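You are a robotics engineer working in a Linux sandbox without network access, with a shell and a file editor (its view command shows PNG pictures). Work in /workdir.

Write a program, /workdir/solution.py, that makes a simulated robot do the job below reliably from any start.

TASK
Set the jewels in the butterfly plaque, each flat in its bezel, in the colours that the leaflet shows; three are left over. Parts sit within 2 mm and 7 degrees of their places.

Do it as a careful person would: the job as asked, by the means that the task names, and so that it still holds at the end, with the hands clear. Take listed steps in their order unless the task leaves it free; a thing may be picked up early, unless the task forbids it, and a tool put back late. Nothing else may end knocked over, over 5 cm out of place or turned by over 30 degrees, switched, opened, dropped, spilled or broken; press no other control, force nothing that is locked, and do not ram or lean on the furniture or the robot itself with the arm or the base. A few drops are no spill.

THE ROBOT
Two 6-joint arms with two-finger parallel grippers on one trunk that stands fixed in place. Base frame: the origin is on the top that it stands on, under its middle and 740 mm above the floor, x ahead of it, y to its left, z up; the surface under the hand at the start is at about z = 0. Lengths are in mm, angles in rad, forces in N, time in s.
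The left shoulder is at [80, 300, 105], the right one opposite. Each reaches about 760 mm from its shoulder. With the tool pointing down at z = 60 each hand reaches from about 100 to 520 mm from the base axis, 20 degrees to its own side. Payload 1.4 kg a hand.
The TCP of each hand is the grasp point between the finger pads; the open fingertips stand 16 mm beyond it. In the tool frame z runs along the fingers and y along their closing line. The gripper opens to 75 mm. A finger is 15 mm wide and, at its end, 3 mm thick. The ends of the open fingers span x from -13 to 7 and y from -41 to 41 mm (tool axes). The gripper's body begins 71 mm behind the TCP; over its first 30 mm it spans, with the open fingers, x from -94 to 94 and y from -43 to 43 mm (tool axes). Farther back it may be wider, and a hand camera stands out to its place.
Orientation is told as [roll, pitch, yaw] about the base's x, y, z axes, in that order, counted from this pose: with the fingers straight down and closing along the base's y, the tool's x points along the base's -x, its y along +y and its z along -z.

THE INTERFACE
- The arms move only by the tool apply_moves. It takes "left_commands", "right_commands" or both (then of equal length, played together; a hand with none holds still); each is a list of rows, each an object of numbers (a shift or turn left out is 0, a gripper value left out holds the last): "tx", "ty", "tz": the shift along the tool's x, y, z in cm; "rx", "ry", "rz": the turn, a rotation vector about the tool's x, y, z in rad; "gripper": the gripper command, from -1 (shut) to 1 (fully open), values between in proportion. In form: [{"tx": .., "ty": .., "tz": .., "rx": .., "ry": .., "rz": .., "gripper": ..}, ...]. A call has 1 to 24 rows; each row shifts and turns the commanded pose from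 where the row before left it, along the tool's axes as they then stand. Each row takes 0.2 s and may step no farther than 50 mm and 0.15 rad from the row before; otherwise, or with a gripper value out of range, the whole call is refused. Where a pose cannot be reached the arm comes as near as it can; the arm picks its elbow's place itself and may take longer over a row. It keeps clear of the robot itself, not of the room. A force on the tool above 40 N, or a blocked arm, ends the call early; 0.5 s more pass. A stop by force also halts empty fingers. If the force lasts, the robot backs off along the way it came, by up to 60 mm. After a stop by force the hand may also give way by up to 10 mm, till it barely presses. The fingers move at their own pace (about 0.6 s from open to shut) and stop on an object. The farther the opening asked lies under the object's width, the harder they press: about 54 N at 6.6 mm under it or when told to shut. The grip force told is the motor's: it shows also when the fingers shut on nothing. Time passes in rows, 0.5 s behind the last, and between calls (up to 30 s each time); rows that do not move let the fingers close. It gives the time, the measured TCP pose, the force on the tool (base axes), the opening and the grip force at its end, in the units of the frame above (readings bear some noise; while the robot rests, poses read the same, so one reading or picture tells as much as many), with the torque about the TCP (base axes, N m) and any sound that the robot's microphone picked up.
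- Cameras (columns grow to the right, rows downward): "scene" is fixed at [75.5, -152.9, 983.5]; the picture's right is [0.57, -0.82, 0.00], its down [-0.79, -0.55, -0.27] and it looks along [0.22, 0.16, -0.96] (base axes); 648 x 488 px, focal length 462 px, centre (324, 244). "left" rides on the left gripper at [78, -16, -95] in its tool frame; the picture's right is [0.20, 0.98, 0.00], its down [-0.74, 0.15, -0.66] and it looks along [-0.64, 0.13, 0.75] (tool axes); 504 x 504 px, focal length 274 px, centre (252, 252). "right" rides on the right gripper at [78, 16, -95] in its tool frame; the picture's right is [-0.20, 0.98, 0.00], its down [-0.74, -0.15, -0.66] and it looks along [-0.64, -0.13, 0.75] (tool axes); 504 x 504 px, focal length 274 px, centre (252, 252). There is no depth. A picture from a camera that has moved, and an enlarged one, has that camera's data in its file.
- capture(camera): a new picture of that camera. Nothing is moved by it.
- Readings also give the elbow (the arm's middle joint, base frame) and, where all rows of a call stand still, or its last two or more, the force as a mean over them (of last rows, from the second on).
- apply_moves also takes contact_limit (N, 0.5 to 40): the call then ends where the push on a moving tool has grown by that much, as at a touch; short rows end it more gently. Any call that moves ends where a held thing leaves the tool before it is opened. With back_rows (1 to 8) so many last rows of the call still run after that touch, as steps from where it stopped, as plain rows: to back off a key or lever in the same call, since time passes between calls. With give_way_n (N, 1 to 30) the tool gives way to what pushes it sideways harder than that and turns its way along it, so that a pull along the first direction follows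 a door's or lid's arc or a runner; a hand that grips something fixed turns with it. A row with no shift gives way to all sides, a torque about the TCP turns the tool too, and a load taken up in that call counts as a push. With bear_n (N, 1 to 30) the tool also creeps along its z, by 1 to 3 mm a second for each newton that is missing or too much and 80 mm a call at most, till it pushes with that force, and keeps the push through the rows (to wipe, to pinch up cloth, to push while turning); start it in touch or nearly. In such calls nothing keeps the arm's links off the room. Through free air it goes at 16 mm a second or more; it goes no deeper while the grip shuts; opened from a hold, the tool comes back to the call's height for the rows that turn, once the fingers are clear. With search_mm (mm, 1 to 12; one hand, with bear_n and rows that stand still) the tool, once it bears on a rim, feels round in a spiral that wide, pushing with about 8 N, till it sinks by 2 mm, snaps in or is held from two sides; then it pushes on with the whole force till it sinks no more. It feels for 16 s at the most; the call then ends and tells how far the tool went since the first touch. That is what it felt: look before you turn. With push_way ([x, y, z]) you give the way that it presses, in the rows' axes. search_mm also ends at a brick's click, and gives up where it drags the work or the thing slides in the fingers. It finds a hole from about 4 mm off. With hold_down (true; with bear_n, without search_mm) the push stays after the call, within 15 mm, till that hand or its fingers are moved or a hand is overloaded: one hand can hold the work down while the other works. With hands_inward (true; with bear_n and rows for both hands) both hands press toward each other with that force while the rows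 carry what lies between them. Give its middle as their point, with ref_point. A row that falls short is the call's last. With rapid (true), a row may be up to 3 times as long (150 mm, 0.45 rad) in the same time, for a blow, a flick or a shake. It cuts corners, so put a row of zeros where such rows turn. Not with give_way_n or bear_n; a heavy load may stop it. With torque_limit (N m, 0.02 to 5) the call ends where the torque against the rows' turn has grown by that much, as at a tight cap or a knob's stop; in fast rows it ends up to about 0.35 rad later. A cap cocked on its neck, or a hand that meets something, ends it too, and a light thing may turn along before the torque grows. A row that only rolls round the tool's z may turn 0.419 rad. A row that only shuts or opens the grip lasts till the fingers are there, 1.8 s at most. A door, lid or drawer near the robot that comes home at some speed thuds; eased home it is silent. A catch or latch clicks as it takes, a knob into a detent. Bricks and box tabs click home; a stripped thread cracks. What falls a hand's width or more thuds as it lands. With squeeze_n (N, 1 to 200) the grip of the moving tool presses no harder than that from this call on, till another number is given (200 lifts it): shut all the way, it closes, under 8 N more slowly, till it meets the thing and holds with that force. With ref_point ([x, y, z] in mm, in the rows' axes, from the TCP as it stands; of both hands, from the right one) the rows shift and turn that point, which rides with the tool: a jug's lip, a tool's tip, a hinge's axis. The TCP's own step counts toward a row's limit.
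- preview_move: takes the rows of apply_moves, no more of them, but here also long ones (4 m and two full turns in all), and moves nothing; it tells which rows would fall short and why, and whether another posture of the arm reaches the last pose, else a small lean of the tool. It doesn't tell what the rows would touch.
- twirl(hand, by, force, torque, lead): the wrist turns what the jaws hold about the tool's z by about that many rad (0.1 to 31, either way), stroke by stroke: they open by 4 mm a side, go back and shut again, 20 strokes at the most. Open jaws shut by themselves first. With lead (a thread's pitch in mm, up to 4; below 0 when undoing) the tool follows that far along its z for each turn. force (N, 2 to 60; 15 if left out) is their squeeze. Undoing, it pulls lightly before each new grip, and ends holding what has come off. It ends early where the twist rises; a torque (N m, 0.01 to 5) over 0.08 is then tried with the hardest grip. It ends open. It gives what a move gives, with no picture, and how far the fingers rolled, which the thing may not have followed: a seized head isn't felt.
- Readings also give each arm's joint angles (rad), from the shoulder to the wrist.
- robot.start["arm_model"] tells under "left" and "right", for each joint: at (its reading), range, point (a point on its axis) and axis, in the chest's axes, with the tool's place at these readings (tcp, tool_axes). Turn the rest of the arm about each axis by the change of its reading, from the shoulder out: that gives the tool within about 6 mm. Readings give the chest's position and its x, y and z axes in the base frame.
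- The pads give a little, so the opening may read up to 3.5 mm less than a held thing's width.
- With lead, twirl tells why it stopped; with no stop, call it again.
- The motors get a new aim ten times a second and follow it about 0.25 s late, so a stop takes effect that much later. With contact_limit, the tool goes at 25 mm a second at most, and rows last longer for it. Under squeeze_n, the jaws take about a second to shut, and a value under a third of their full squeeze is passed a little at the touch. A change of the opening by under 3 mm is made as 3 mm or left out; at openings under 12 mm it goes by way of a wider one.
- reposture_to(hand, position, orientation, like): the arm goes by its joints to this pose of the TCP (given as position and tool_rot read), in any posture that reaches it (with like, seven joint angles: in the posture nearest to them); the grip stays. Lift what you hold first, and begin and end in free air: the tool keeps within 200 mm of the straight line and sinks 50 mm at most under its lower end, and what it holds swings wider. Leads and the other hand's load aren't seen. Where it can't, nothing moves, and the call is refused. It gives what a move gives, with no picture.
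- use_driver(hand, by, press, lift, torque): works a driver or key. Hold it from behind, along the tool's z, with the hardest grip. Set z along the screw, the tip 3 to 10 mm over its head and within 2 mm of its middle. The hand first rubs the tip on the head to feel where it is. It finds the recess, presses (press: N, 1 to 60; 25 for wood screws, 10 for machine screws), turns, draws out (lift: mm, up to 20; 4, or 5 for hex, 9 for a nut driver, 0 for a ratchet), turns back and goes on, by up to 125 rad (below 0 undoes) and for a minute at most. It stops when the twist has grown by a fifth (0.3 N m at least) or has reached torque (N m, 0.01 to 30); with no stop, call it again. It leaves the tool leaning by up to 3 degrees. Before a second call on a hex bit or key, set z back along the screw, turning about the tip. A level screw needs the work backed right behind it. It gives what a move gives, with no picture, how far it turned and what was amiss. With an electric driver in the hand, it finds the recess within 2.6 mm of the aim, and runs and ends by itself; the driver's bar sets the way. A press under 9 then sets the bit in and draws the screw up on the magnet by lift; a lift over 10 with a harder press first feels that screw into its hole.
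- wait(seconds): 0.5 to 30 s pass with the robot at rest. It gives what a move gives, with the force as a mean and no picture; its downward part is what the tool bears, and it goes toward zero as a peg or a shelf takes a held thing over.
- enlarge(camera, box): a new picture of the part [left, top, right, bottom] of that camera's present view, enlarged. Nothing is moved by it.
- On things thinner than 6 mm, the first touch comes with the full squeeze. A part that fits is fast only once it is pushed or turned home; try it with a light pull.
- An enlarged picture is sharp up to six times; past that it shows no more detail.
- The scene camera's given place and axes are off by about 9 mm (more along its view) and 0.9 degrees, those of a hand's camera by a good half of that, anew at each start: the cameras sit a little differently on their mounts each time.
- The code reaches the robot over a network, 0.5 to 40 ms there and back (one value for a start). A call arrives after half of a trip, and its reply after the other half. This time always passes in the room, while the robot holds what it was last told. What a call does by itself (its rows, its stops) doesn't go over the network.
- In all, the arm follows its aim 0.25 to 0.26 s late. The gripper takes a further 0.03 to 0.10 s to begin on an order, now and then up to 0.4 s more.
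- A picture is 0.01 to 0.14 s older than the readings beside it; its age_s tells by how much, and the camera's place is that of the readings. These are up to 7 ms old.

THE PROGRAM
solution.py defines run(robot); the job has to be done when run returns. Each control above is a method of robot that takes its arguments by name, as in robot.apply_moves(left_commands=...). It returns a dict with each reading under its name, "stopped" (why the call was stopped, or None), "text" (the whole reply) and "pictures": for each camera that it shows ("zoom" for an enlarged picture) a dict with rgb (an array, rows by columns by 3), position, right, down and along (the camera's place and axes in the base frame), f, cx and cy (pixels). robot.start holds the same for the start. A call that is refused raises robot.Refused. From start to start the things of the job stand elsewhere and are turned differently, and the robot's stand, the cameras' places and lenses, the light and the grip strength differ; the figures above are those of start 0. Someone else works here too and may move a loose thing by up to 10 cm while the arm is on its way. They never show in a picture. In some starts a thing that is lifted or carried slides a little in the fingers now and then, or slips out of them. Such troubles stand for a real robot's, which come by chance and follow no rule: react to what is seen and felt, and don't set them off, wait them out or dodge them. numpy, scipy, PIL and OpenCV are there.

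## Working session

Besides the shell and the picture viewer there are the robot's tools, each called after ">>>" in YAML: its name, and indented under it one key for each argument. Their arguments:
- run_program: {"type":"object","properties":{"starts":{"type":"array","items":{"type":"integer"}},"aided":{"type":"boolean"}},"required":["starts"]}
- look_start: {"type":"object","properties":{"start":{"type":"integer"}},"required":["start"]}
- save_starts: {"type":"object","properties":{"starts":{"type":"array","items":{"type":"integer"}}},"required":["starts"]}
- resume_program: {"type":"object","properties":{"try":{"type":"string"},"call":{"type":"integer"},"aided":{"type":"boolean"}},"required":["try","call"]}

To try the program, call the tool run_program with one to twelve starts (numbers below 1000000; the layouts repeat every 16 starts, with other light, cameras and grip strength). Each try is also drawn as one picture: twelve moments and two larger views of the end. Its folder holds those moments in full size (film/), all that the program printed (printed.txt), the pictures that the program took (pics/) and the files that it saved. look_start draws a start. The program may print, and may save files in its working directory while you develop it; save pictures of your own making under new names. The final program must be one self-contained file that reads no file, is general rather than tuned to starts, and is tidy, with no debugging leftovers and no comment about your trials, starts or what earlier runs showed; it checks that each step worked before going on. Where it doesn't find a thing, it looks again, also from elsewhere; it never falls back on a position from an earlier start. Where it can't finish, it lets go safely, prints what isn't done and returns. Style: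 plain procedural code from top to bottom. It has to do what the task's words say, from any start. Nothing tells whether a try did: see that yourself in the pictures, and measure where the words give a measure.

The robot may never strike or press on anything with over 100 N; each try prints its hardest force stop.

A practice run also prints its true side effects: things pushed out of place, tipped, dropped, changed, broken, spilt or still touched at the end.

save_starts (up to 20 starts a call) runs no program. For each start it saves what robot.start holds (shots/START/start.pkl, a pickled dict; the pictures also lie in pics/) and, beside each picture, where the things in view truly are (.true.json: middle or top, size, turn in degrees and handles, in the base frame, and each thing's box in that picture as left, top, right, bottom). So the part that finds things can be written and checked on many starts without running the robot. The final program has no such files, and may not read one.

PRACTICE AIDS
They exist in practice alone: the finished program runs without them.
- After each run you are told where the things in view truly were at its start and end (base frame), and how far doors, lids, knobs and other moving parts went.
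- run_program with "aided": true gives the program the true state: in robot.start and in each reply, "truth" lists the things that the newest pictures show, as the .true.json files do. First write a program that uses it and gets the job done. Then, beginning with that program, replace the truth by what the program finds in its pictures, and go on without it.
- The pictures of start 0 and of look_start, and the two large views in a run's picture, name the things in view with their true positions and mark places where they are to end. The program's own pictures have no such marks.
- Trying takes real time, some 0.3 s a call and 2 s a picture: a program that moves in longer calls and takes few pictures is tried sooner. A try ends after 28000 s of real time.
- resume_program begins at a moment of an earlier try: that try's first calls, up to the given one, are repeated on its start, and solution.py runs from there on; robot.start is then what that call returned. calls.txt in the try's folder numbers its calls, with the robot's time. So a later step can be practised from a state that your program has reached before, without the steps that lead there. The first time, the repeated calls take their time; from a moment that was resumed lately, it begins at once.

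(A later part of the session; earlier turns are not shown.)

```bash
cd /workdir; cat src/10_models.py src/20_pictures.py src/30_plaque.py
```

```text
"""Set the jewels in the butterfly plaque, in the colours and the order of the leaflet.

Lengths are in mm and angles in rad. Poses are 4 x 4 matrices. The world frame is the base
frame, levelled on the plaque.
"""
from itertools import combinations
from types import SimpleNamespace

import cv2
import numpy as np
from scipy import ndimage
from scipy.spatial import ConvexHull, cKDTree
from scipy.spatial.transform import Rotation


# ---------------------------------------------------------------- geometry

def rot_x(a):
    return np.array([[1, 0, 0], [0, np.cos(a), -np.sin(a)], [0, np.sin(a), np.cos(a)]])


def rot_y(a):
    return np.array([[np.cos(a), 0, np.sin(a)], [0, 1, 0], [-np.sin(a), 0, np.cos(a)]])


def rot_z(a):
    return np.array([[np.cos(a), -np.sin(a), 0], [np.sin(a), np.cos(a), 0], [0, 0, 1]])


def pose(position=(0, 0, 0), axes=np.eye(3)):
    T = np.eye(4)
    T[:3, :3], T[:3, 3] = axes, position
    return T


def flat_pose(x, y, z, yaw):
    return pose((x, y, z), rot_z(yaw))


def inverse(T):
    return pose(-T[:3, :3].T @ T[:3, 3], T[:3, :3].T)


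def from_vector(v):
    """Pose from a shift and a rotation vector."""
    return pose(v[:3], cv2.Rodrigues(np.array(v[3:6], float))[0])


def to_vector(T):
    return np.r_[T[:3, 3], Rotation.from_matrix(T[:3, :3]).as_rotvec()]


def carry(T, points):
    return np.asarray(points, float) @ T[:3, :3].T + T[:3, 3]


def raised(T, height):
    return pose((0, 0, height)) @ T


def yaw_of(T):
    return np.arctan2(T[1, 0] - T[0, 1], T[0, 0] + T[1, 1])


def tilt_of(T):
    return np.arccos(np.clip(T[2, 2], -1, 1))


def levelled(T, z):
    return flat_pose(T[0, 3], T[1, 3], z, yaw_of(T))


def apart(A, B):
    """Distance of two poses as seen from above."""
    return np.linalg.norm(A[:2, 3] - B[:2, 3])


def wrapped(angle, period=2 * np.pi):
    return (angle + period / 2) % period - period / 2


def unit(v):
    return v / (np.linalg.norm(v, axis=-1, keepdims=True) + 1e-12)


def at_height(outline, z):
    return np.c_[outline, np.full(len(outline), float(z))]


def ring(T, radius, height=10.0):
    return carry(T, at_height(ellipse(8, radius, radius), height))


def points_along(lines, step):
    """Evenly spaced points of polylines, and their direction at each."""
    pairs = []
    for line in lines:
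        run_up = np.r_[0, np.cumsum(np.linalg.norm(np.diff(line, axis=0), axis=1))]
        s = np.arange(step / 2, run_up[-1], step)
        pairs.append([np.stack([np.interp(s + d, run_up, c) for c in line.T], -1) for d in (-0.05, 0.05)])
    before, after = (np.vstack(part) for part in zip(*pairs))
    return (before + after) / 2, unit(after - before)


def closed(corners):
    return np.vstack([corners, corners[:1]])


def ellipse(corners, a, b):
    t = np.arange(corners) * 2 * np.pi / corners
    return np.c_[a * np.cos(t), b * np.sin(t)]


def mirrored(half):
    """Closes the upper half of an outline with its mirror image."""
    half = np.array(half, float)
    return np.vstack([half, (half * [1, -1])[half[:, 1] > 0][::-1]])


def widened(outline, by):
    normal = unit((np.roll(outline, -1, 0) - outline)[:, ::-1] * [1, -1])
    before = np.roll(normal, 1, 0)
    return outline + by * (normal + before) / (1 + (normal * before).sum(1))[:, None]


# ---------------------------------------------------------------- the kit

JEWEL_RINGS = [(0, 0.93), (0.8, 1), (5.8, 1), (11.8, 1), (14.5, 0.82), (16.1, 0.5)]  # height and scale
FOOT_HEIGHT = 5.8  # up to here a jewel is grey
JEWEL_MIDDLE = pose((0, 0, 8))
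TIPPED = 0.5  # a jewel that leans more has to be set upright first


def make_solid(outline, rings, crown_x):
    """The corners of a faceted body, points on its edges with the faces' normals there, and patches of its faces."""
    n, top = len(outline), len(rings) - 1
    corners = np.vstack([at_height((outline - [crown_x, 0]) * s + [crown_x, 0], z) for z, s in rings])
    faces = [list(range(n))[::-1], list(range(top * n, top * n + n))]
    faces += [[k * n + i, k * n + (i + 1) % n, k * n + n + (i + 1) % n, k * n + n + i]
              for k in range(top) for i in range(n)]
    a, b, c = (corners[[face[k] for face in faces]] for k in range(3))
    normals, edges, patches = unit(np.cross(b - a, c - b)), {}, []
    for index, face in enumerate(faces):
        middle = corners[face].mean(0)
        for a, b in zip(face, face[1:] + face[:1]):
            edges.setdefault((min(a, b), max(a, b)), []).append(index)
            patches.append([(corners[a] + corners[b] + middle) / 3, np.cross(corners[a] - middle, corners[b] - middle) / 2])
    points, ways, beside = [], [], []
    for (a, b), pair in edges.items():
        count = max(1, round(np.linalg.norm(corners[b] - corners[a]) / 2))
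        points += [corners[a] + (corners[b] - corners[a]) * (k + 0.5) / count for k in range(count)]
        ways += [unit(corners[b] - corners[a])] * count
        beside += [pair] * count
    patch_points, patch_areas = np.moveaxis(np.array(patches), 1, 0)
    return SimpleNamespace(corners=corners, edge_points=np.array(points), edge_ways=np.array(ways),
                           edge_normals=normals[np.array(beside)], patch_points=patch_points, patch_areas=patch_areas)


def make_shape(name, outline, folds, grips, grip_x=0.0, crown_x=0.0):
    """A kind of jewel: whole, and its coloured top. grips lists (yaw of the hand, width) across parallel sides."""
    return SimpleNamespace(
        name=name, outline=outline, folds=folds, grip_x=grip_x, grips=[(np.radians(yaw), width) for yaw, width in grips],
        whole=make_solid(outline, JEWEL_RINGS, crown_x), top=make_solid(outline, JEWEL_RINGS[2:], crown_x))


SHAPES = {shape.name: shape for shape in [
    make_shape("round", ellipse(16, 10.5, 10.5), 16, [(11.25, 20.6)]),
    make_shape("hexagon", ellipse(6, 12.5, 12.5), 6, [(0, 21.6)]),
    make_shape("oval", ellipse(14, 16, 11), 2, [(0, 21.4)]),
    make_shape("square", mirrored([(9.5, 7.5), (7.5, 9.5), (-7.5, 9.5), (-9.5, 7.5)]), 4, [(0, 19)]),
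    make_shape("oblong", mirrored([(13.5, 5), (9.5, 9), (-9.5, 9), (-13.5, 5)]), 2, [(0, 18), (90, 27)]),
    make_shape("marquise", mirrored([(20.1, 0), (12.55, 6.05), (4.55, 8.5), (-4.55, 8.5), (-12.55, 6.05), (-20.1, 0)]),
               2, [(0, 17)]),
    make_shape("teardrop", mirrored([(25.6, 0), (14.7, 8.5), (2.3, 13.5), (-5.1, 13.5), (-11.4, 9.8), (-15, 3.55)]),
               1, [(0, 27), (180, 27)], grip_x=-1.0, crown_x=3.5)]}

TRAY_FLOOR = 4.0
PLAQUE_TOP, PLAQUE_HALF, BEZEL_HEIGHT = 20.0, np.array([135.0, 100.0]), 4.0

# The plaque's frame lies on its face, with y toward the head. Its bezels, in the order of the leaflet:
BEZELS = [("marquise", 0, -42, 90), ("oblong", 0, 8, 90), ("round", 0, 46, 90),
          ("hexagon", -100, 20, 165), ("hexagon", 100, 20, 15), ("round", -92, 66, 0), ("round", 92, 66, 0),
          ("teardrop", -53, 32, -32), ("teardrop", 53, 32, 212),
          ("square", -81, -62, 220), ("square", 81, -62, -40), ("oval", -44, -32, 220), ("oval", 44, -32, -40)]
SEATS = [flat_pose(x, y, 0, np.radians(yaw)) for _, x, y, yaw in BEZELS]

# The lines printed on its right half; the left half mirrors them.
UPPER_WING = [(13.2, 23.0), (28.6, 54.9), (29.9, 57.0), (31.6, 58.8), (34.1, 60.5), (80.3, 89.3), (84.5, 91.0),
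              (88.1, 91.4), (90.1, 91.2), (109.3, 87.6), (112.0, 86.5), (114.1, 85.1), (116.1, 83.0), (118.0, 80.1),
              (119.2, 76.8), (125.5, 25.3), (125.4, 21.8), (124.9, 19.4), (124.0, 17.1), (114.2, 2.3), (111.5, -0.7),
              (107.9, -2.9), (105.0, -3.6), (103.0, -3.8), (24.7, -2.1), (22.7, -1.7), (19.0, 0.0), (16.7, 1.8),
              (14.4, 4.5)]
LOWER_WING = [(17.1, -12.0), (19.7, -9.7), (21.4, -8.7), (24.2, -7.6), (27.3, -7.2), (65.7, -9.6), (68.6, -10.4),
              (72.1, -12.3), (100.0, -40.8), (101.3, -42.4), (102.5, -44.6), (103.3, -47.0), (103.8, -49.9),
              (102.6, -70.8), (101.4, -75.6), (99.4, -79.0), (96.5, -81.5), (94.3, -82.7), (91.1, -83.8),
              (70.0, -87.3), (65.5, -86.6), (61.1, -84.1), (27.3, -58.4), (25.5, -56.9), (23.8, -54.4),
              (23.0, -52.7), (14.1, -24.6), (13.6, -21.1), (13.9, -18.2), (15.4, -14.4), (17.1, -12.0)]
FEELER = [(3.5, 61.8), (4.6, 66.1), (6.6, 70.1), (8.8, 73.5), (11.7, 76.9), (15.7, 80.7), (19.5, 83.9), (24.4, 87.5)]
BORDER = [(0, 94.2), (123.8, 94.2), (125.9, 93.8), (127.7, 92.6), (128.9, 90.8), (129.25, 88.8), (129.25, -88.9),
          (128.9, -90.9), (127.7, -92.7), (125.9, -93.9), (123.8, -94.3), (0, -94.3)]
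PLAQUE_CORNERS = at_height(PLAQUE_HALF * [(1, 1), (-1, 1), (-1, -1), (1, -1)], 0)


def rims(outside, height):
    return [closed(carry(seat, at_height(widened(SHAPES[bezel[0]].outline, outside), height))) for bezel, seat in zip(BEZELS, SEATS)]


PRINTED = [at_height(np.array(line) * [side, 1], 0) for line in (UPPER_WING, LOWER_WING, FEELER, BORDER) for side in (1, -1)]
LINE_POINTS, LINE_WAYS = points_along(PRINTED, 2.0)
RIM_POINTS = points_along(rims(2.0, 2.0), 5.0)[0]
PLAQUE_EDGES = points_along(PRINTED + rims(0.6, 0) + rims(2, BEZEL_HEIGHT) + rims(3.6, 0)
                            + [closed(PLAQUE_CORNERS - [0, 0, depth]) for depth in (0, PLAQUE_TOP)], 1.0)

# ---------------------------------------------------------------- pictures

def project(picture, points):
    """Pixels of points that are given in the camera's frame."""
    depth = np.maximum(points[..., 2:], 1.0)
    return points[..., :2] / depth * picture["f"] + [picture["cx"] - 0.5, picture["cy"] - 0.5]


def ray_of(picture, pixels):
    flat = (np.asarray(pixels, float) - [picture["cx"] - 0.5, picture["cy"] - 0.5]) / picture["f"]
    return np.concatenate([flat, np.ones_like(flat[..., :1])], -1)


def on_level(picture, camera, pixels, z):
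    """Where the rays through pixels meet the height z."""
    rays = ray_of(picture, pixels) @ camera[:3, :3].T
    return camera[:3, 3] + rays * (z - camera[2, 3]) / np.minimum(rays[..., 2:], -1e-3)


def in_picture(picture, pixels, border=0):
    rows, columns = picture["rgb"].shape[:2]
    return ((pixels >= border) & (pixels <= [columns - 1 - border, rows - 1 - border])).all(-1)


def sample(image, pixels):
    if image.ndim == 3:
        return np.stack([sample(channel, pixels) for channel in np.moveaxis(image, 2, 0)], -1)
    return ndimage.map_coordinates(image, [pixels[..., 1], pixels[..., 0]], order=1, mode="nearest")


def blurred(image, sigma):
    return cv2.GaussianBlur(image.astype(np.float32), (0, 0), sigma)


def disc(size):
    return cv2.getStructuringElement(cv2.MORPH_ELLIPSE, (int(size) | 1, int(size) | 1))


def peaks(image, spacing, count):
    """The highest pixels of an image that lie apart, with their values."""
    rows, columns = np.indices(image.shape)
    for _ in range(count):
        row, column = np.unravel_index(image.argmax(), image.shape)
        yield np.array([column, row]), image[row, column]
        image = image * (np.hypot(rows - row, columns - column) > spacing)


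def with_colours(picture, sample_picture):
    """Adds the colours as complex numbers: the angle is the hue, the size the saturation.

    The colour cast is taken from a wide picture of the same camera, most of which is grey."""
    grey = blurred(sample_picture["rgb"], 2).reshape(-1, 3)[::7] + 2
    grey = grey[(grey.max(1) < 240) & (grey.mean(1) > 30)]
    rgb = blurred(picture["rgb"], 0.8) / np.median(grey / grey.mean(1, keepdims=True), 0)
    return dict(picture, colours=2 * rgb @ np.exp(2j * np.pi / 3 * np.arange(3)) / (rgb.sum(-1) + 15))


def take_picture(robot, camera, around=None, least=84):
    """The whole view of a camera, or the part of it that holds some of its pixels."""
    wide = robot.start["pictures"][camera]
    if around is None:
        return with_colours(robot.capture(camera=camera)["pictures"][camera], wide)
    size = np.array(wide["rgb"].shape[1::-1])
    low, high = np.min(around, 0), np.max(around, 0)
    half = size / 2 * np.clip(max(np.maximum(high - low, least) / size), 1 / 6, 1)
    middle = np.clip((low + high) / 2, half, size - half)
    box = [int(round(v)) for v in (*(middle - half), *(middle + half))]
    return with_colours(robot.enlarge(camera=camera, box=box)["pictures"]["zoom"], wide)


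def picture_of(robot, camera, points, least=84):
    """An enlarged picture of points that are given in the camera's frame."""
    return take_picture(robot, camera, project(robot.start["pictures"][camera], np.array(points)), least)


def behind_fingers(fingers, points):
    """Which points, given in the camera's frame, are hidden by the fingers."""
    hidden = np.zeros(len(points), bool)
    for part in fingers:
        planes = ConvexHull(part).equations
        slope, room = points @ planes[:, :3].T, 0.5 - planes[:, 3]
        reach = room / np.where(abs(slope) < 1e-9, 1e-9, slope)
        hidden |= np.where(slope < 0, reach, 0).max(1) < np.minimum(np.where(slope >= 0, reach, 1).min(1), 1)
    return hidden


def search_pose(score, spread, first=3000, rounds=(1, 0.45, 0.2, 0.1, 0.05)):
    """Random search, from coarse to fine, for the small motion with the best score(motions, coarseness)."""
    random, best = np.random.default_rng(0), np.zeros((1, 6))
    for coarseness in rounds:
        count = first if coarseness == rounds[0] else first // 3
        motions = best[random.integers(len(best), size=count)] + random.normal(size=(count, 6)) * spread * coarseness
        motions[:len(best)] = best
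        best = motions[np.argsort(-score(motions, coarseness))[:25]]
    return from_vector(best[0])


def moved_points(motions, points):
    turns = Rotation.from_rotvec(motions[:, 3:]).as_matrix()
    return np.einsum("nij,pj->npi", turns, points, optimize=True) + motions[:, None, :3]


def fit_pose(picture, X, points, pixels, normals, weights, tolerance, prior, spread):
    """Moves the pose X (in the camera's frame) till points of the thing fall on the lines found for them.

    Returns the pose and the remaining errors in pixels."""
    for _ in range(4):
        seen = carry(X, points)
        errors = ((project(picture, seen) - pixels) * normals).sum(1)
        slope = np.c_[normals, -(normals * seen[:, :2]).sum(1) / seen[:, 2]] * picture["f"] / seen[:, 2:] @ X[:3, :3]
        jacobian = np.c_[slope, np.cross(points, slope)]
        weighted = jacobian.T * weights / (1 + (errors / tolerance) ** 2) ** 2
        information = weighted @ jacobian + np.diag(spread ** -2.0)
        X = X @ from_vector(-np.linalg.solve(information, weighted @ errors + to_vector(inverse(prior) @ X) / spread ** 2))
    return X, errors


# ---------------------------------------------------------------- seeing the plaque

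def plaque_corners(margin=0):
    return PLAQUE_CORNERS + margin * np.sign(PLAQUE_CORNERS)


def blue_level(picture):
    """Gold rims and printed lines are dark in the blue channel."""
    return np.log(blurred(picture["rgb"][..., 2], 0.6) + 8)


def guess_plaque(picture, camera):
    """Rough pose of the plaque, wherever it lies in a picture."""
    cell, half = 2.5, 70
    x, y = np.meshgrid(np.arange(-50, 650, cell), np.arange(-550, 700, cell))
    pixels = project(picture, carry(inverse(camera), np.stack([x, y, np.full_like(x, PLAQUE_TOP)], -1)))
    top, shown = sample(blurred(picture["rgb"], 0.5), pixels) + 10, in_picture(picture, pixels)
    top[~shown] = np.median(top[shown], 0)
    brightness = np.log(top.mean(-1))
    pinkness = np.clip(np.log(top[..., 0] * top[..., 2] / top[..., 1] ** 2), -0.3, 0.3) * (brightness > np.median(brightness))
    lines = np.minimum(cv2.morphologyEx(np.log(top[..., 2]), cv2.MORPH_BLACKHAT, disc(5)), 0.4)
    views = [blurred(view, 1.0) for view in (brightness, pinkness, lines)]
    best = (-np.inf, None)
    for yaw in np.radians(np.arange(0, 360, 4)):
        def cells(points):
            return (np.array(points)[:, :2] @ rot_z(yaw)[:2, :2].T / cell + half).round().astype(np.int32)
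        drawn = np.zeros((3, 2 * half + 1, 2 * half + 1), np.float32)
        cv2.fillPoly(drawn[0], [cells(plaque_corners())], 1)
        for side in (1, -1):
            cv2.fillPoly(drawn[1], [cells(np.array(UPPER_WING) * [side, 1])], 1)
            cv2.fillPoly(drawn[1], [cells(np.array(LOWER_WING) * [side, 1])], -1)
        drawn[2][tuple(cells(LINE_POINTS).T[::-1])] = 0.5
        drawn[2][tuple(cells(RIM_POINTS).T[::-1])] = 2
        match = sum(cv2.matchTemplate(view, blurred(part, 1.0), cv2.TM_CCOEFF_NORMED) for view, part in zip(views, drawn))
        row, column = np.unravel_index(match.argmax(), match.shape)
        if match.max() > best[0]:
            best = (match.max(), flat_pose(x[0, column + half], y[row + half, 0], PLAQUE_TOP, yaw))
    return best[1]


def catch_plaque(picture, X, spread):
    """Brings a pose of the plaque, which is off by about spread, near to what the picture shows."""
    pivot = pose(on_level(picture, inverse(X), np.array(picture["rgb"].shape[1::-1]) * [0.5, 0.35], 0).clip(-100, 100))
    scale = picture["f"] / np.linalg.norm((X @ pivot)[:3, 3])
    rgb = blurred(picture["rgb"], 1.0)
    marks = (cv2.morphologyEx(blue_level(picture), cv2.MORPH_BLACKHAT, disc(8 * scale + 2)) > 0.25) & (rgb[..., 0] > 1.15 * rgb[..., 2])
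    distance = cv2.distanceTransform((~marks).astype(np.uint8), cv2.DIST_L2, 3) / scale
    points = np.vstack([LINE_POINTS[::3], RIM_POINTS]) - pivot[:3, 3]

    def score(motions, coarseness):
        pixels = project(picture, carry(X @ pivot, moved_points(motions, points))).round().astype(int)
        inside = in_picture(picture, pixels)
        gap = distance[pixels[..., 1] * inside, pixels[..., 0] * inside] / (1.5 + 0.7 * spread[0] * coarseness)
        return (inside * np.maximum(0.55 - gap, -0.15)).sum(1)

    return X @ pivot @ search_pose(score, np.array(spread)) @ inverse(pivot)


def track_plaque(picture, X, fingers):
    """Fits the printed lines. Returns the plaque's pose in the camera's frame, or None if they do not fit."""
    level, prior = blue_level(picture), X
    for reach in (3.0, 2.0, 1.2, 0.8):
        seen = carry(X, LINE_POINTS)
        pixels = project(picture, seen)
        use = in_picture(picture, pixels, 4) & (seen[:, 2] > 30) & ~behind_fingers(fingers, seen)
        if use.sum() < 40:
            return None
        points, ways, pixels = LINE_POINTS[use], LINE_WAYS[use], pixels[use]
        normals = unit(project(picture, carry(X, points + ways)) - pixels)[:, ::-1] * [1, -1]
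        across = project(picture, carry(X, points + ways[:, [1, 0, 2]] * [1, -1, 0])) - pixels
        scale = abs((across * normals).sum(1))
        width = np.maximum(1.1 * scale, 2.0)[:, None]
        offsets = np.linspace(-1, 1, 49) * (reach + 0.6) * width
        left, inner_left, inner_right, right = (
            sample(level, pixels[:, None] + normals[:, None] * (offsets + k * width)[..., None]) for k in (-1, -0.2, 0.2, 1))
        line, beside = (inner_left + inner_right) / 2, np.minimum(left, right)
        peak = np.where(abs(offsets) <= reach * width, beside - line, -1).argmax(1)[:, None]
        line_peak, beside_peak, offset_peak = (np.take_along_axis(a, peak, 1) for a in (line, beside, offsets))
        ink = np.maximum((np.exp(line_peak) + np.exp(beside_peak)) / 2 - np.exp(line), 0) * (abs(offsets - offset_peak) < width)
        found = (beside_peak - line_peak)[:, 0] > 0.1
        pixels = pixels + normals * ((ink * offsets).sum(1) / (ink.sum(1) + 1e-9))[:, None]
        X, errors = fit_pose(picture, X, points, pixels, normals, found * 2.0, reach * np.median(width) / 2.5,
                             prior, np.r_[50, 50, 50, 0.1, 0.1, 0.3])
    matched = found & (abs(errors) < 0.3 * width[:, 0])
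    telling = scale ** 2 * (abs(points[:, :2]) < PLAQUE_HALF - 7).all(1)  # the border also fits the wrong way round
    return X if matched.sum() >= 100 and telling @ matched > 0.55 * telling.sum() else None
```

```bash
cd /workdir; cat src/40_jewels.py src/50_arms.py
```

```text
# ---------------------------------------------------------------- seeing jewels

def hue_gap(a, b):
    return abs(wrapped(a - b))


def likeness(picture, hue):
    """From 0 to 1: how much each pixel has the colour of a jewel."""
    turned = picture["colours"] * np.exp(-1j * hue)
    return np.clip((turned.real - 1.5 * abs(turned.imag) - 0.08) / 0.17, 0, 1)


def coloured_blobs(picture, least_width, saturation=0.2):
    """Compact patches of one strong colour, each with its hue, middle and convex outline in pixels."""
    colours = picture["colours"]
    mask = (abs(colours) > saturation) & (picture["rgb"].max(-1) > 14)
    for axis in (0, 1):
        mask &= abs(np.angle(colours * np.roll(colours, 1, axis).conj())) < 0.3
    mask = cv2.morphologyEx(mask.astype(np.uint8), cv2.MORPH_OPEN, disc(max(least_width, 3)))
    labels, blobs = ndimage.label(mask)[0], []
    for label, box in enumerate(ndimage.find_objects(labels), 1):
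        inside = labels[box] == label
        pixels = (np.argwhere(inside) + [box[0].start, box[1].start])[:, ::-1].astype(np.float32)
        outline = cv2.convexHull(pixels)[:, 0]
        if len(pixels) > 0.6 * cv2.contourArea(outline) > 0:
            blobs.append(SimpleNamespace(hue=np.angle(colours[box][inside].mean()), middle=pixels.mean(0), outline=outline))
    return blobs


def jewel_spots(picture, camera):
    """Blobs on the table that are about as large as a jewel."""
    middle = on_level(picture, camera, np.array(picture["rgb"].shape[1::-1]) * [0.5, 0.4], TRAY_FLOOR)
    spots = []
    for blob in coloured_blobs(picture, 4.5 * picture["f"] / np.linalg.norm(middle - camera[:3, 3])):
        blob.place = on_level(picture, camera, blob.middle, TRAY_FLOOR + 11)
        area = cv2.contourArea(on_level(picture, camera, blob.outline, TRAY_FLOOR + 11)[:, :2].astype(np.float32))
        if 70 < area < 1800 and 60 < blob.place[0] < 600 and abs(blob.place[1]) < 660:
            spots.append(blob)
    return spots


def match_outline(picture, camera, blob, shape, floor):
    """The level pose of a shape that explains a blob best. Returns the misfit in mm, the shape and the pose."""
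    ways = ellipse(32, 1, 1)
    basis = np.c_[ways, np.ones(len(ways))]
    place = on_level(picture, camera, blob.middle, floor + 10)
    scale = picture["f"] / carry(inverse(camera), place)[2]
    yaws = np.arange(0, 2 * np.pi / shape.folds, 0.06)
    corners = np.array([carry(flat_pose(*place[:2], floor, yaw), shape.top.corners) for yaw in yaws])
    gaps = (blob.outline @ ways.T).max(0) - (project(picture, carry(inverse(camera), corners)) @ ways.T).max(1)
    shifts = np.linalg.lstsq(basis, gaps.T, rcond=None)[0].T
    misfits = np.hypot((gaps - shifts @ basis.T).std(1), 0.3 * (shifts[:, 2] + 0.7)) / scale
    k = misfits.argmin()
    x, y, _ = on_level(picture, camera, blob.middle + shifts[k, :2], floor + 10)
    return misfits[k], shape, flat_pose(x, y, floor, yaws[k])


def jewel_edges(picture, solid, X, fingers):
    """Points on the visible edges, their pixels, the outward normals there, and which lie on the outline."""
    facing = (solid.edge_normals * unit(inverse(X)[:3, 3] - solid.edge_points)[:, None]).sum(-1)
    seen = carry(X, solid.edge_points)
    pixels = project(picture, seen)
    use = (facing.max(1) > 0.1) & (abs(facing).min(1) > 0.06) & in_picture(picture, pixels, 3) & ~behind_fingers(fingers, seen)
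    points, pixels = solid.edge_points[use], pixels[use]
    normals = unit(project(picture, carry(X, points + solid.edge_ways[use])) - pixels)[:, ::-1] * [1, -1]
    outward = ((pixels - project(picture, carry(X, [0, 0, 10]))) * normals).sum(1)
    return points, pixels, normals * np.where(outward < 0, -1, 1)[:, None], facing[use].min(1) < 0


def find_edges(picture):
    """Sharp edges as complex numbers of size 1, whose angle is twice that of their normal."""
    level = np.sqrt(blurred(picture["rgb"], 1.1) + 4)
    across, down = (cv2.Sobel(level, cv2.CV_32F, *order) * 100 for order in ((1, 0), (0, 1)))
    noise = np.median(np.hypot(across, down).max(-1))
    edges = cv2.Canny(across.astype(np.int16), down.astype(np.int16), 2.5 * noise + 15, 4.5 * noise + 30, L2gradient=True) > 0
    return edges * np.exp(1j * np.angle(((across + 1j * down) ** 2).sum(-1)))


def edge_distances(picture):
    """For each of twelve directions, how many pixels away the next edge of about that direction is."""
    edges = find_edges(picture)
    return np.array([cv2.distanceTransform(((edges * np.exp(-1j * k * np.pi / 6)).real < 0.8).astype(np.uint8), cv2.DIST_L2, 3)
                     for k in range(12)])


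def catch_jewel(picture, solid, hue, X, spread, fingers):
    """Brings a pose of a jewel, which is off by about spread, near to the edges and the colour in the picture."""
    pivot, scale = pose((0, 0, 10)), picture["f"] / X[2, 3]
    points, _, normals, outline = jewel_edges(picture, solid, X, fingers)
    if outline.sum() < 5:
        return X
    ways = np.round(np.arctan2(normals[:, 1], normals[:, 0]) * 12 / np.pi).astype(int) % 12
    distances, like = edge_distances(picture) / scale, likeness(picture, hue)
    last = np.array(like.shape[::-1]) - 1

    def score(motions, coarseness):
        pixels = project(picture, carry(X @ pivot, moved_points(motions, points - pivot[:3, 3])))
        on, beyond = (np.clip(p.round().astype(int), 0, last) for p in (pixels, pixels[:, outline] + normals[outline] * 1.5 * scale))
        edges = np.maximum(1 - distances[ways, on[..., 1], on[..., 0]] / (0.35 + 1.6 * coarseness), 0).mean(1)
        colour = like[on[..., 1], on[..., 0]].mean(1) - like[beyond[..., 1], beyond[..., 0]].mean(1)
        return edges + (0.15 + 0.5 * coarseness) * colour - 0.004 * ((motions / spread) ** 2).sum(1)

    return X @ pivot @ search_pose(score, spread, 2400, (1, 0.5, 0.25, 0.12, 0.06)) @ inverse(pivot)


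def track_jewel(picture, solid, hue, X, spread, fingers):
    """Fits a jewel's facets from a pose X in the camera's frame. Returns the pose and how well it fits, from 0 to 1."""
    prior, scale, rgb = X, picture["f"] / X[2, 3], blurred(picture["rgb"], 0.8)
    for reach in (0.8, 0.6, 0.4, 0.3):
        points, pixels, normals, _ = jewel_edges(picture, solid, X, fingers)
        if len(points) < 25:
            return 0.0, prior
        offsets = np.arange(-reach * scale - 2, reach * scale + 2.01, 0.5)
        profile = sum(sample(rgb, pixels[:, None] + normals[:, None] * offsets[:, None] + k * scale * normals[:, None, ::-1] * [1, -1])
                      for k in (-0.35, 0, 0.35)) / 3
        change = np.linalg.norm(profile[:, 3:] - profile[:, :-3], axis=-1)
        peak = change[:, 1:-1].argmax(1)[:, None]
        before, top, after = (np.take_along_axis(change, peak + k, 1)[:, 0] for k in range(3))
        shift = offsets[peak[:, 0]] + 1.25 + 0.25 * (after - before) / np.maximum(2 * top - before - after, 1e-6)
        strength = np.clip(top / (3 + 0.08 * profile.max(-1).mean(1)) - 0.5, 0, 1) * (top >= np.maximum(before, after))
        X, errors = fit_pose(picture, X, points, pixels + normals * (shift * (strength > 0))[:, None], normals,
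                             strength * (6 / scale) ** 2, max(reach * scale / 2, 0.7), prior, spread)
    coloured = points[:, 2] > FOOT_HEIGHT - 0.1
    colour = (sample(likeness(picture, hue), pixels[coloured]).sum() + 0.1 * (~coloured).sum()) / (0.25 * coloured.sum() + 0.1)
    return np.mean(strength * np.exp(-(errors / (0.3 + 0.07 * scale)) ** 2)) * min(colour, 1), X


def find_jewel(picture, solid, hue, X, spread, fingers):
    """The best fit of a jewel that lies within about spread of X, in the camera's frame."""
    tries = [track_jewel(picture, solid, hue, X, spread, fingers)]
    for factor in (1, 0.5, 1.5, 1):
        start = tries[-1][1] if len(tries) > 3 else X
        tries.append(track_jewel(picture, solid, hue, catch_jewel(picture, solid, hue, start, spread * factor, fingers), spread, fingers))
        tries.sort(key=lambda fit: fit[0])
        if tries[-1][0] > 0.45:
            break
    return tries[-1]


def tumble_score(picture, solid, hue, X):
    """Rates motions of a jewel about its middle, which lies at X in the camera's frame, by edges and by colour."""
    scale, eye = picture["f"] / X[2, 3], unit(inverse(X)[:3, 3])
    distances, like = edge_distances(picture) / scale, likeness(picture, hue)
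    rows, columns = np.indices(like.shape)
    middle = project(picture, X[:3, 3])
    coloured_area = like[np.hypot(columns - middle[0], rows - middle[1]) < 16 * scale].sum() / scale ** 2
    e, p = (np.random.default_rng(0).permutation(len(points))[:130] for points in (solid.edge_points, solid.patch_points))
    share = len(solid.patch_points) / len(p)
    sharp = (np.prod(solid.edge_normals[e], 1).sum(1) < 0.8) | (abs(solid.edge_points[e, 2] - FOOT_HEIGHT) < 0.1)
    coloured = solid.patch_points[p, 2] > FOOT_HEIGHT

    def pixels_of(motions, points):
        return project(picture, carry(X, moved_points(motions, points - JEWEL_MIDDLE[:3, 3])))

    def at(image, pixels):
        return image[tuple(np.moveaxis(np.clip(pixels.round().astype(int), 0, np.array(like.shape[::-1]) - 1), -1, 0)[::-1])]

    def score(motions, coarseness):
        toward = Rotation.from_rotvec(-motions[:, 3:]).apply(eye)
        facing = np.einsum("nk,psk->snp", toward, solid.edge_normals[e], optimize=True)
        weights = (facing.max(0) > 0.1) * np.where(sharp | (facing.min(0) < 0), 1, 0.3)
        pixels = pixels_of(motions, solid.edge_points[e])
        along = pixels_of(motions, solid.edge_points[e] + solid.edge_ways[e]) - pixels
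        ways = np.round(np.arctan2(along[..., 0], -along[..., 1]) * 12 / np.pi).astype(int) % 12
        on = np.clip(pixels.round().astype(int), 0, np.array(like.shape[::-1]) - 1)
        edges = (weights * np.maximum(1 - distances[ways, on[..., 1], on[..., 0]] / (0.4 + 2.5 * coarseness), 0)).sum(1) / weights.sum(1)
        areas = np.maximum(toward @ solid.patch_areas[p].T, 0) * share
        shown = areas * at(like, pixels_of(motions, solid.patch_points[p]))
        colour = (shown @ np.where(coloured, 2, -1)) / (areas @ coloured + coloured_area + 40)
        return edges + (0.3 + 0.4 * coarseness) * colour

    return score


def find_tumbled(picture, solid, hue, X, fingers):
    """The best fit of a jewel that lies any way up, with its middle near X in the camera's frame."""
    random, eye, score = np.random.default_rng(0), unit(inverse(X)[:3, 3]), tumble_score(picture, solid, hue, X)
    shifts = random.normal(size=(16000, 3)) * 5
    motions = np.c_[shifts - eye * shifts[:, 2:] / eye[2], Rotation.random(len(shifts), random_state=0).as_rotvec()]
    motions = motions[np.argsort(-np.concatenate([score(part, 1) for part in np.array_split(motions, 8)]))]
    for keep, coarseness in ((400, 0.8), (200, 0.6), (100, 0.45), (60, 0.3), (30, 0.2), (16, 0.1)):
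        changes = random.normal(size=(keep, 3600 // keep, 6)) * np.r_[3.5, 3.5, 0, 0.3, 0.3, 0.3] * coarseness
        changes[:, 0] = 0
        tries = motions[:keep, None] + changes
        scores = score(tries.reshape(-1, 6), coarseness).reshape(keep, -1)
        motions = tries[np.arange(keep), scores.argmax(1)][np.argsort(-scores.max(1))]
    fits = [track_jewel(picture, solid, hue, X @ from_vector(motion) @ inverse(JEWEL_MIDDLE), np.r_[3, 3, 3, 0.2, 0.2, 0.2], fingers)
            for motion in motions]
    ratings = score(np.array([to_vector(inverse(X) @ fit[1] @ JEWEL_MIDDLE) for fit in fits]), 0.1)
    return max((((rating + fit) / 2, found) for rating, (fit, found) in zip(ratings, fits)), key=lambda fit: fit[0])


def odd_pixels(picture, scale, plaque, bodies, count):
    """Pixels where edges of many directions lie together, other than those of the plaque and of known convex bodies.

    The plaque's pose and the bodies' corners are given in the camera's frame."""
    edges, known = find_edges(picture), np.zeros(picture["rgb"].shape[:2], np.uint8)
    for body in bodies:
        if body[:, 2].max() > 30:
            cv2.fillConvexPoly(known, cv2.convexHull(project(picture, body).clip(-1e4, 1e4).astype(np.int32)), 1)
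    edges[cv2.dilate(known, disc(9 * scale)) > 0] = 0
    pixels, beyond = (project(picture, carry(plaque, PLAQUE_EDGES[0] + k * PLAQUE_EDGES[1])) for k in (0, 1))
    normals = -(unit(beyond - pixels) @ [1, 1j]) ** 2
    rows, columns = np.nonzero(edges)
    gaps = cKDTree(np.c_[pixels / 3.5 / scale, normals.real, normals.imag]).query(
        np.c_[np.c_[columns, rows] / 3.5 / scale, edges[rows, columns].real, edges[rows, columns].imag])[0]
    edges[rows[gaps < 1], columns[gaps < 1]] = 0
    size, real, imaginary = (blurred(part, 11 * scale) for part in (abs(edges), edges.real, edges.imag))
    oddness = (size - np.hypot(real, imaginary)) * scale
    pixels = np.argwhere(edges)[:, ::-1]
    for pixel, height in peaks(oddness - 2 * blurred(oddness, 25 * scale), 28 * scale, count):
        near = pixels[np.linalg.norm(pixels - pixel, axis=1) < 27 * scale]
        if height > 0.01 and len(near):
            yield near.mean(0)


# ---------------------------------------------------------------- the arms
# A hand's frame lies between its fingertips, with z up the fingers and y along their closing line.
# The joints are: turn, shoulder, elbow, wrist pitch, wrist roll, hand turn.

SHOULDERS = {"left": np.array([60.0, 300.0, 105.0]), "right": np.array([60.0, -300.0, 105.0])}
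UPPER_ARM, FOREARM, WRIST, FINGERTIPS = 264.0, np.array([245.0, 0.0, 60.0]), 74.0, np.array([-41.5, 0.0, -182.3])
JOINT_LOW = np.array([-2.58, -1.536, -1.535, -3.106, -1.536, -2.059])
JOINT_HIGH = np.array([2.58, 2.059, 1.483, -0.035, 1.536, 2.059])
ELBOW_STRETCHED = -1.0  # beyond this, a few millimetres more are out of reach
JOINT_FRICTION = np.array([5.0, 8.0, 8.0, 5.0, 5.5, 6.0]) / 1000  # how far a sliding joint trails its command
JOINT_GIVE = np.array([4.0, 2.0, 2.0, 4.0, 3.0, 2.5]) / 1000  # the motion over which that builds up
TCP = pose((-2.5, 0, 16), np.diag([-1.0, 1.0, -1.0]))
CAMERA_MOUNTS = {side: pose((-80.5, -16 * sign, 111), rot_z(np.pi / 2 + 0.2043 * sign) @ rot_x(2.425))
                 for side, sign in (("left", 1), ("right", -1))}
FINGER_SECTIONS = [(0, -5, 5, 3), (22, -7, 15, 6.5), (62, -12, 32, 22)]  # height, from x, to x, thickness
MAX_OPENING = 75.0
CAMERA_POINT, CAMERA_CLEAR = (-80.5, 0, 111), 100.0  # points of the hand, and how far they keep from the arm's foot
BODY_POINT, BODY_CLEAR = (0, 0, 87), 135.0

# What the readings don't tell: the pose of the arm's foot, offsets and sag of its joints, the camera's seat.
MODEL_SPREAD = np.r_[35, 35, 6, 0.025, 0.025, 0.08, 0.001, 0.015, 0.015, 0.06, 0.05, 0.06, [0.01] * 6, [5] * 3, [0.01] * 3]


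class Setback(Exception):
    """A step did not work; the job goes on from a fresh look."""


def forward(q):
    turn = rot_z(q[0])
    pitch = turn @ rot_y(q[1] + q[2] + q[3])
    wrist = turn @ ([20, 0, 0] + rot_y(q[1])[:, 2] * UPPER_ARM + rot_y(q[1] + q[2]) @ FOREARM) - pitch[:, 2] * WRIST
    axes = pitch @ rot_x(q[4]) @ rot_z(q[5])
    return pose(wrist + axes @ FINGERTIPS, axes)


def backward(T):
    """Joints for a pose of the hand; they are not finite where it lies out of reach."""
    wrist = T[:3, 3] - T[:3, :3] @ FINGERTIPS
    turn = np.arctan2(wrist[1], wrist[0])
    axes = rot_z(-turn) @ T[:3, :3]
    pitch = np.arctan2(axes[0, 2], axes[2, 2])
    out, up = np.hypot(*wrist[:2]) - 20 + WRIST * np.sin(pitch), wrist[2] + WRIST * np.cos(pitch)
    forearm = np.linalg.norm(FOREARM)
    cosine = (out ** 2 + up ** 2 - UPPER_ARM ** 2 - forearm ** 2) / (2 * UPPER_ARM * forearm)
    bend = np.arccos(cosine) if abs(cosine) < 1 else np.nan
    shoulder = np.arctan2(out, up) - np.arctan2(forearm * np.sin(bend), UPPER_ARM + forearm * np.cos(bend))
    elbow = bend - np.arctan2(FOREARM[0], FOREARM[2])
    return np.array([turn, shoulder, elbow, pitch - shoulder - elbow, -np.arcsin(axes[1, 2]), np.arctan2(axes[1, 0], axes[1, 1])])


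def joint_margin(q):
    return np.minimum(q - JOINT_LOW, JOINT_HIGH - q).min() if np.isfinite(q).all() else -1.0


def read_hand(reply, side):
    axes = Rotation.from_euler("xyz", reply[side + "_tool_rot"]).as_matrix() @ TCP[:3, :3]
    return pose(reply[side + "_position"], axes) @ inverse(TCP)


def read_joints(reply, side):
    return backward(pose(-SHOULDERS[side]) @ read_hand(reply, side))


def make_arm(robot, side):
    joints = read_joints(robot.start, side)
    return SimpleNamespace(
        robot=robot, side=side, outward=np.sign(SHOULDERS[side][1]), joints=joints, command=joints, droop=np.zeros(6),
        opening=robot.start[side + "_width"], force=0.0, held=None, parked=False)


def joint_errors(model, q):
    return model[6:12] + model[12:18] * [q[0], np.sin(q[1]), np.cos(q[1] + q[2]), np.sin(q[1:4].sum()), q[4], q[5]]


def foot_of(arm, model):
    return pose(SHOULDERS[arm.side]) @ from_vector(model[:6])


def hand_of(arm, model=None):
    model = arm.model if model is None else model
    return foot_of(arm, model) @ forward(arm.joints + joint_errors(model, arm.joints))


def mount_of(arm, model=None):
    return CAMERA_MOUNTS[arm.side] @ from_vector((arm.model if model is None else model)[18:])


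def camera_of(arm):
    return hand_of(arm) @ mount_of(arm)


def joints_for(arm, hand):
    true = backward(inverse(foot_of(arm, arm.model)) @ hand)
    return true - joint_errors(arm.model, true - joint_errors(arm.model, true))


def fingers_of(arm):
    """The fingers and the gripper's body as convex parts in the camera's frame."""
    sections = [[[(x, side * (arm.opening / 2 + y), height) for x in (near, far) for y in (0, thickness)]
                 for height, near, far, thickness in FINGER_SECTIONS] for side in (1, -1)]
    parts = [finger[k] + finger[k + 1] for finger in sections for k in range(len(finger) - 1)]
    body = [(x, y, z) for x in (-14, 40) for y in (-62, 62) for z in (62, 110)]
    return [carry(inverse(mount_of(arm)), part) for part in parts + [body]]


def learn(arm, misfit, noise):
    """Updates the arm's model by an observation, unless it is too surprising. The true model has no misfit."""
    model, doubt = arm.model, arm.doubt
    for _ in range(2):
        now = misfit(model)
        slopes = np.array([misfit(model + step) - now for step in np.diag(MODEL_SPREAD * 1e-4)]).T / (MODEL_SPREAD * 1e-4)
        weight = np.linalg.inv(slopes @ doubt @ slopes.T + np.diag(noise ** 2))
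        surprise = now + slopes @ (arm.model - model)
        model = arm.model - doubt @ slopes.T @ weight @ surprise
    if surprise @ weight @ surprise > 45:
        return False
    arm.model, arm.doubt = model, doubt - doubt @ slopes.T @ weight @ slopes @ doubt
    arm.doubt[:18, :18] += np.diag((0.01 * MODEL_SPREAD[:18]) ** 2)
    return True


def rows_between(a, b):
    """Rows that lead the tool from one joint command to another."""
    step = to_vector(inverse(forward(a) @ TCP) @ forward(b) @ TCP)
    if np.linalg.norm(step[:3]) > 48 or np.linalg.norm(step[3:]) > 0.145:
        return rows_between(a, (a + b) / 2) + rows_between((a + b) / 2, b)
    return [dict(zip(("tx", "ty", "tz", "rx", "ry", "rz"), (step / [10, 10, 10, 1, 1, 1]).tolist()))]


def send(arm, rows, **options):
    """Plays rows and takes the readings. A stop leaves the command where the arm stands."""
    for first in range(0, len(rows), 24):
        try:
            reply = arm.robot.apply_moves(**{arm.side + "_commands": rows[first:first + 24]}, **options)
        except arm.robot.Refused as refusal:
            arm.command = arm.joints
            raise Setback(f"the {arm.side} arm refused a move: {refusal}")
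        arm.joints, arm.opening = read_joints(reply, arm.side), reply[arm.side + "_width"]
        arm.force = np.linalg.norm(reply[arm.side + "_wrist_force"])
        if reply["stopped"] or "out of reach" in reply["text"]:
            arm.command = arm.joints
            raise Setback(f"the {arm.side} arm stopped: {reply['stopped'] or 'out of reach'}")


def from_foot(hand, point):
    """How far a point of the hand lies from the arm's first axis. The hand's pose is told from the shoulder."""
    return np.linalg.norm(carry(hand, point)[:2])


def joint_path(start, goal, step):
    """Joints from start to goal. The height changes evenly, the camera passes clear of the foot, and the end is gentle."""
    a, b = forward(start), forward(goal)
    length = max(np.linalg.norm(b[:3, 3] - a[:3, 3]), 200 * abs(goal - start).max(), 250 * abs(goal - start)[[0, 5]].sum())
    count = int(length / step) + 1
    shares = np.r_[np.arange(1, count) / count, [1 - 0.25 / count] * int(length > 8), 1]
    path, clear = [], min(CAMERA_CLEAR, from_foot(a, CAMERA_POINT), from_foot(b, CAMERA_POINT))
    for share in shares:
        q = start + (goal - start) * share
        hand = forward(q)
        hand[2, 3] = a[2, 3] + (b[2, 3] - a[2, 3]) * share
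        hand[:2, 3] += unit(hand[:2, 3]) * 1.3 * max(clear - from_foot(hand, CAMERA_POINT), 0)
        path.append(backward(hand) if joint_margin(backward(hand)) > 0.03 else q)
    return path


def dragged(drag, before, q):
    """How far friction holds the joints back once they have moved. The shoulder rubs harder when it leans out."""
    friction = JOINT_FRICTION * [1, 1 + max(np.sin(q[1]), 0), 1, 1, 1, 1]
    drag = np.clip(drag, -friction, friction)
    return drag + (np.sign(q - before) * friction - drag) * (1 - np.exp(-abs(q - before) / JOINT_GIVE))


def move(arm, hand, step=30.0, touching=False):
    """Moves the hand to a pose. The commands lead by what friction and weight hold each joint back.

    A free move also measures the weight's share; a hand that is touching something cannot."""
    goal = joints_for(arm, hand)
    if joint_margin(goal) < 0.02:
        raise Setback(f"the {arm.side} arm cannot reach the place")
    path = [arm.joints] + joint_path(arm.joints, goal, step)
    commands, drag = [arm.command], arm.command - arm.joints - arm.droop
    for before, q in zip(path, path[1:]):
        drag = dragged(drag, before, q)
        commands.append(np.clip(q + arm.droop + drag, JOINT_LOW + 0.005, JOINT_HIGH - 0.005))
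    arm.command, arm.parked = commands[-1], False
    send(arm, [row for a, b in zip(commands, commands[1:]) for row in rows_between(a, b)])
    if not touching:
        lag = arm.command - arm.joints - arm.droop
        surprise = lag - dragged(lag, path[max(len(path) - 3, 0)], arm.joints)
        arm.droop = arm.droop + surprise * np.clip(abs(surprise).max() / 0.04, 0.25, 0.8)


def settle(arm, hand, within=1.5, step=30.0):
    """Moves till the readings show the hand near a pose. It does not push on where something is in the way."""
    droop = arm.droop
    for attempt in range(5):
        move(arm, hand, step)
        if np.linalg.norm(hand_of(arm)[:3, 3] - hand[:3, 3]) < within + 0.25 * attempt:
            break
        if attempt > 0 and arm.force > 7:
            arm.droop = droop
            raise Setback(f"something is in the {arm.side} hand's way")


def set_fingers(arm, opening, **options):
    send(arm, [{"gripper": float(np.clip(2 * opening / MAX_OPENING - 1, -1, 1))}, {}], **options)
```

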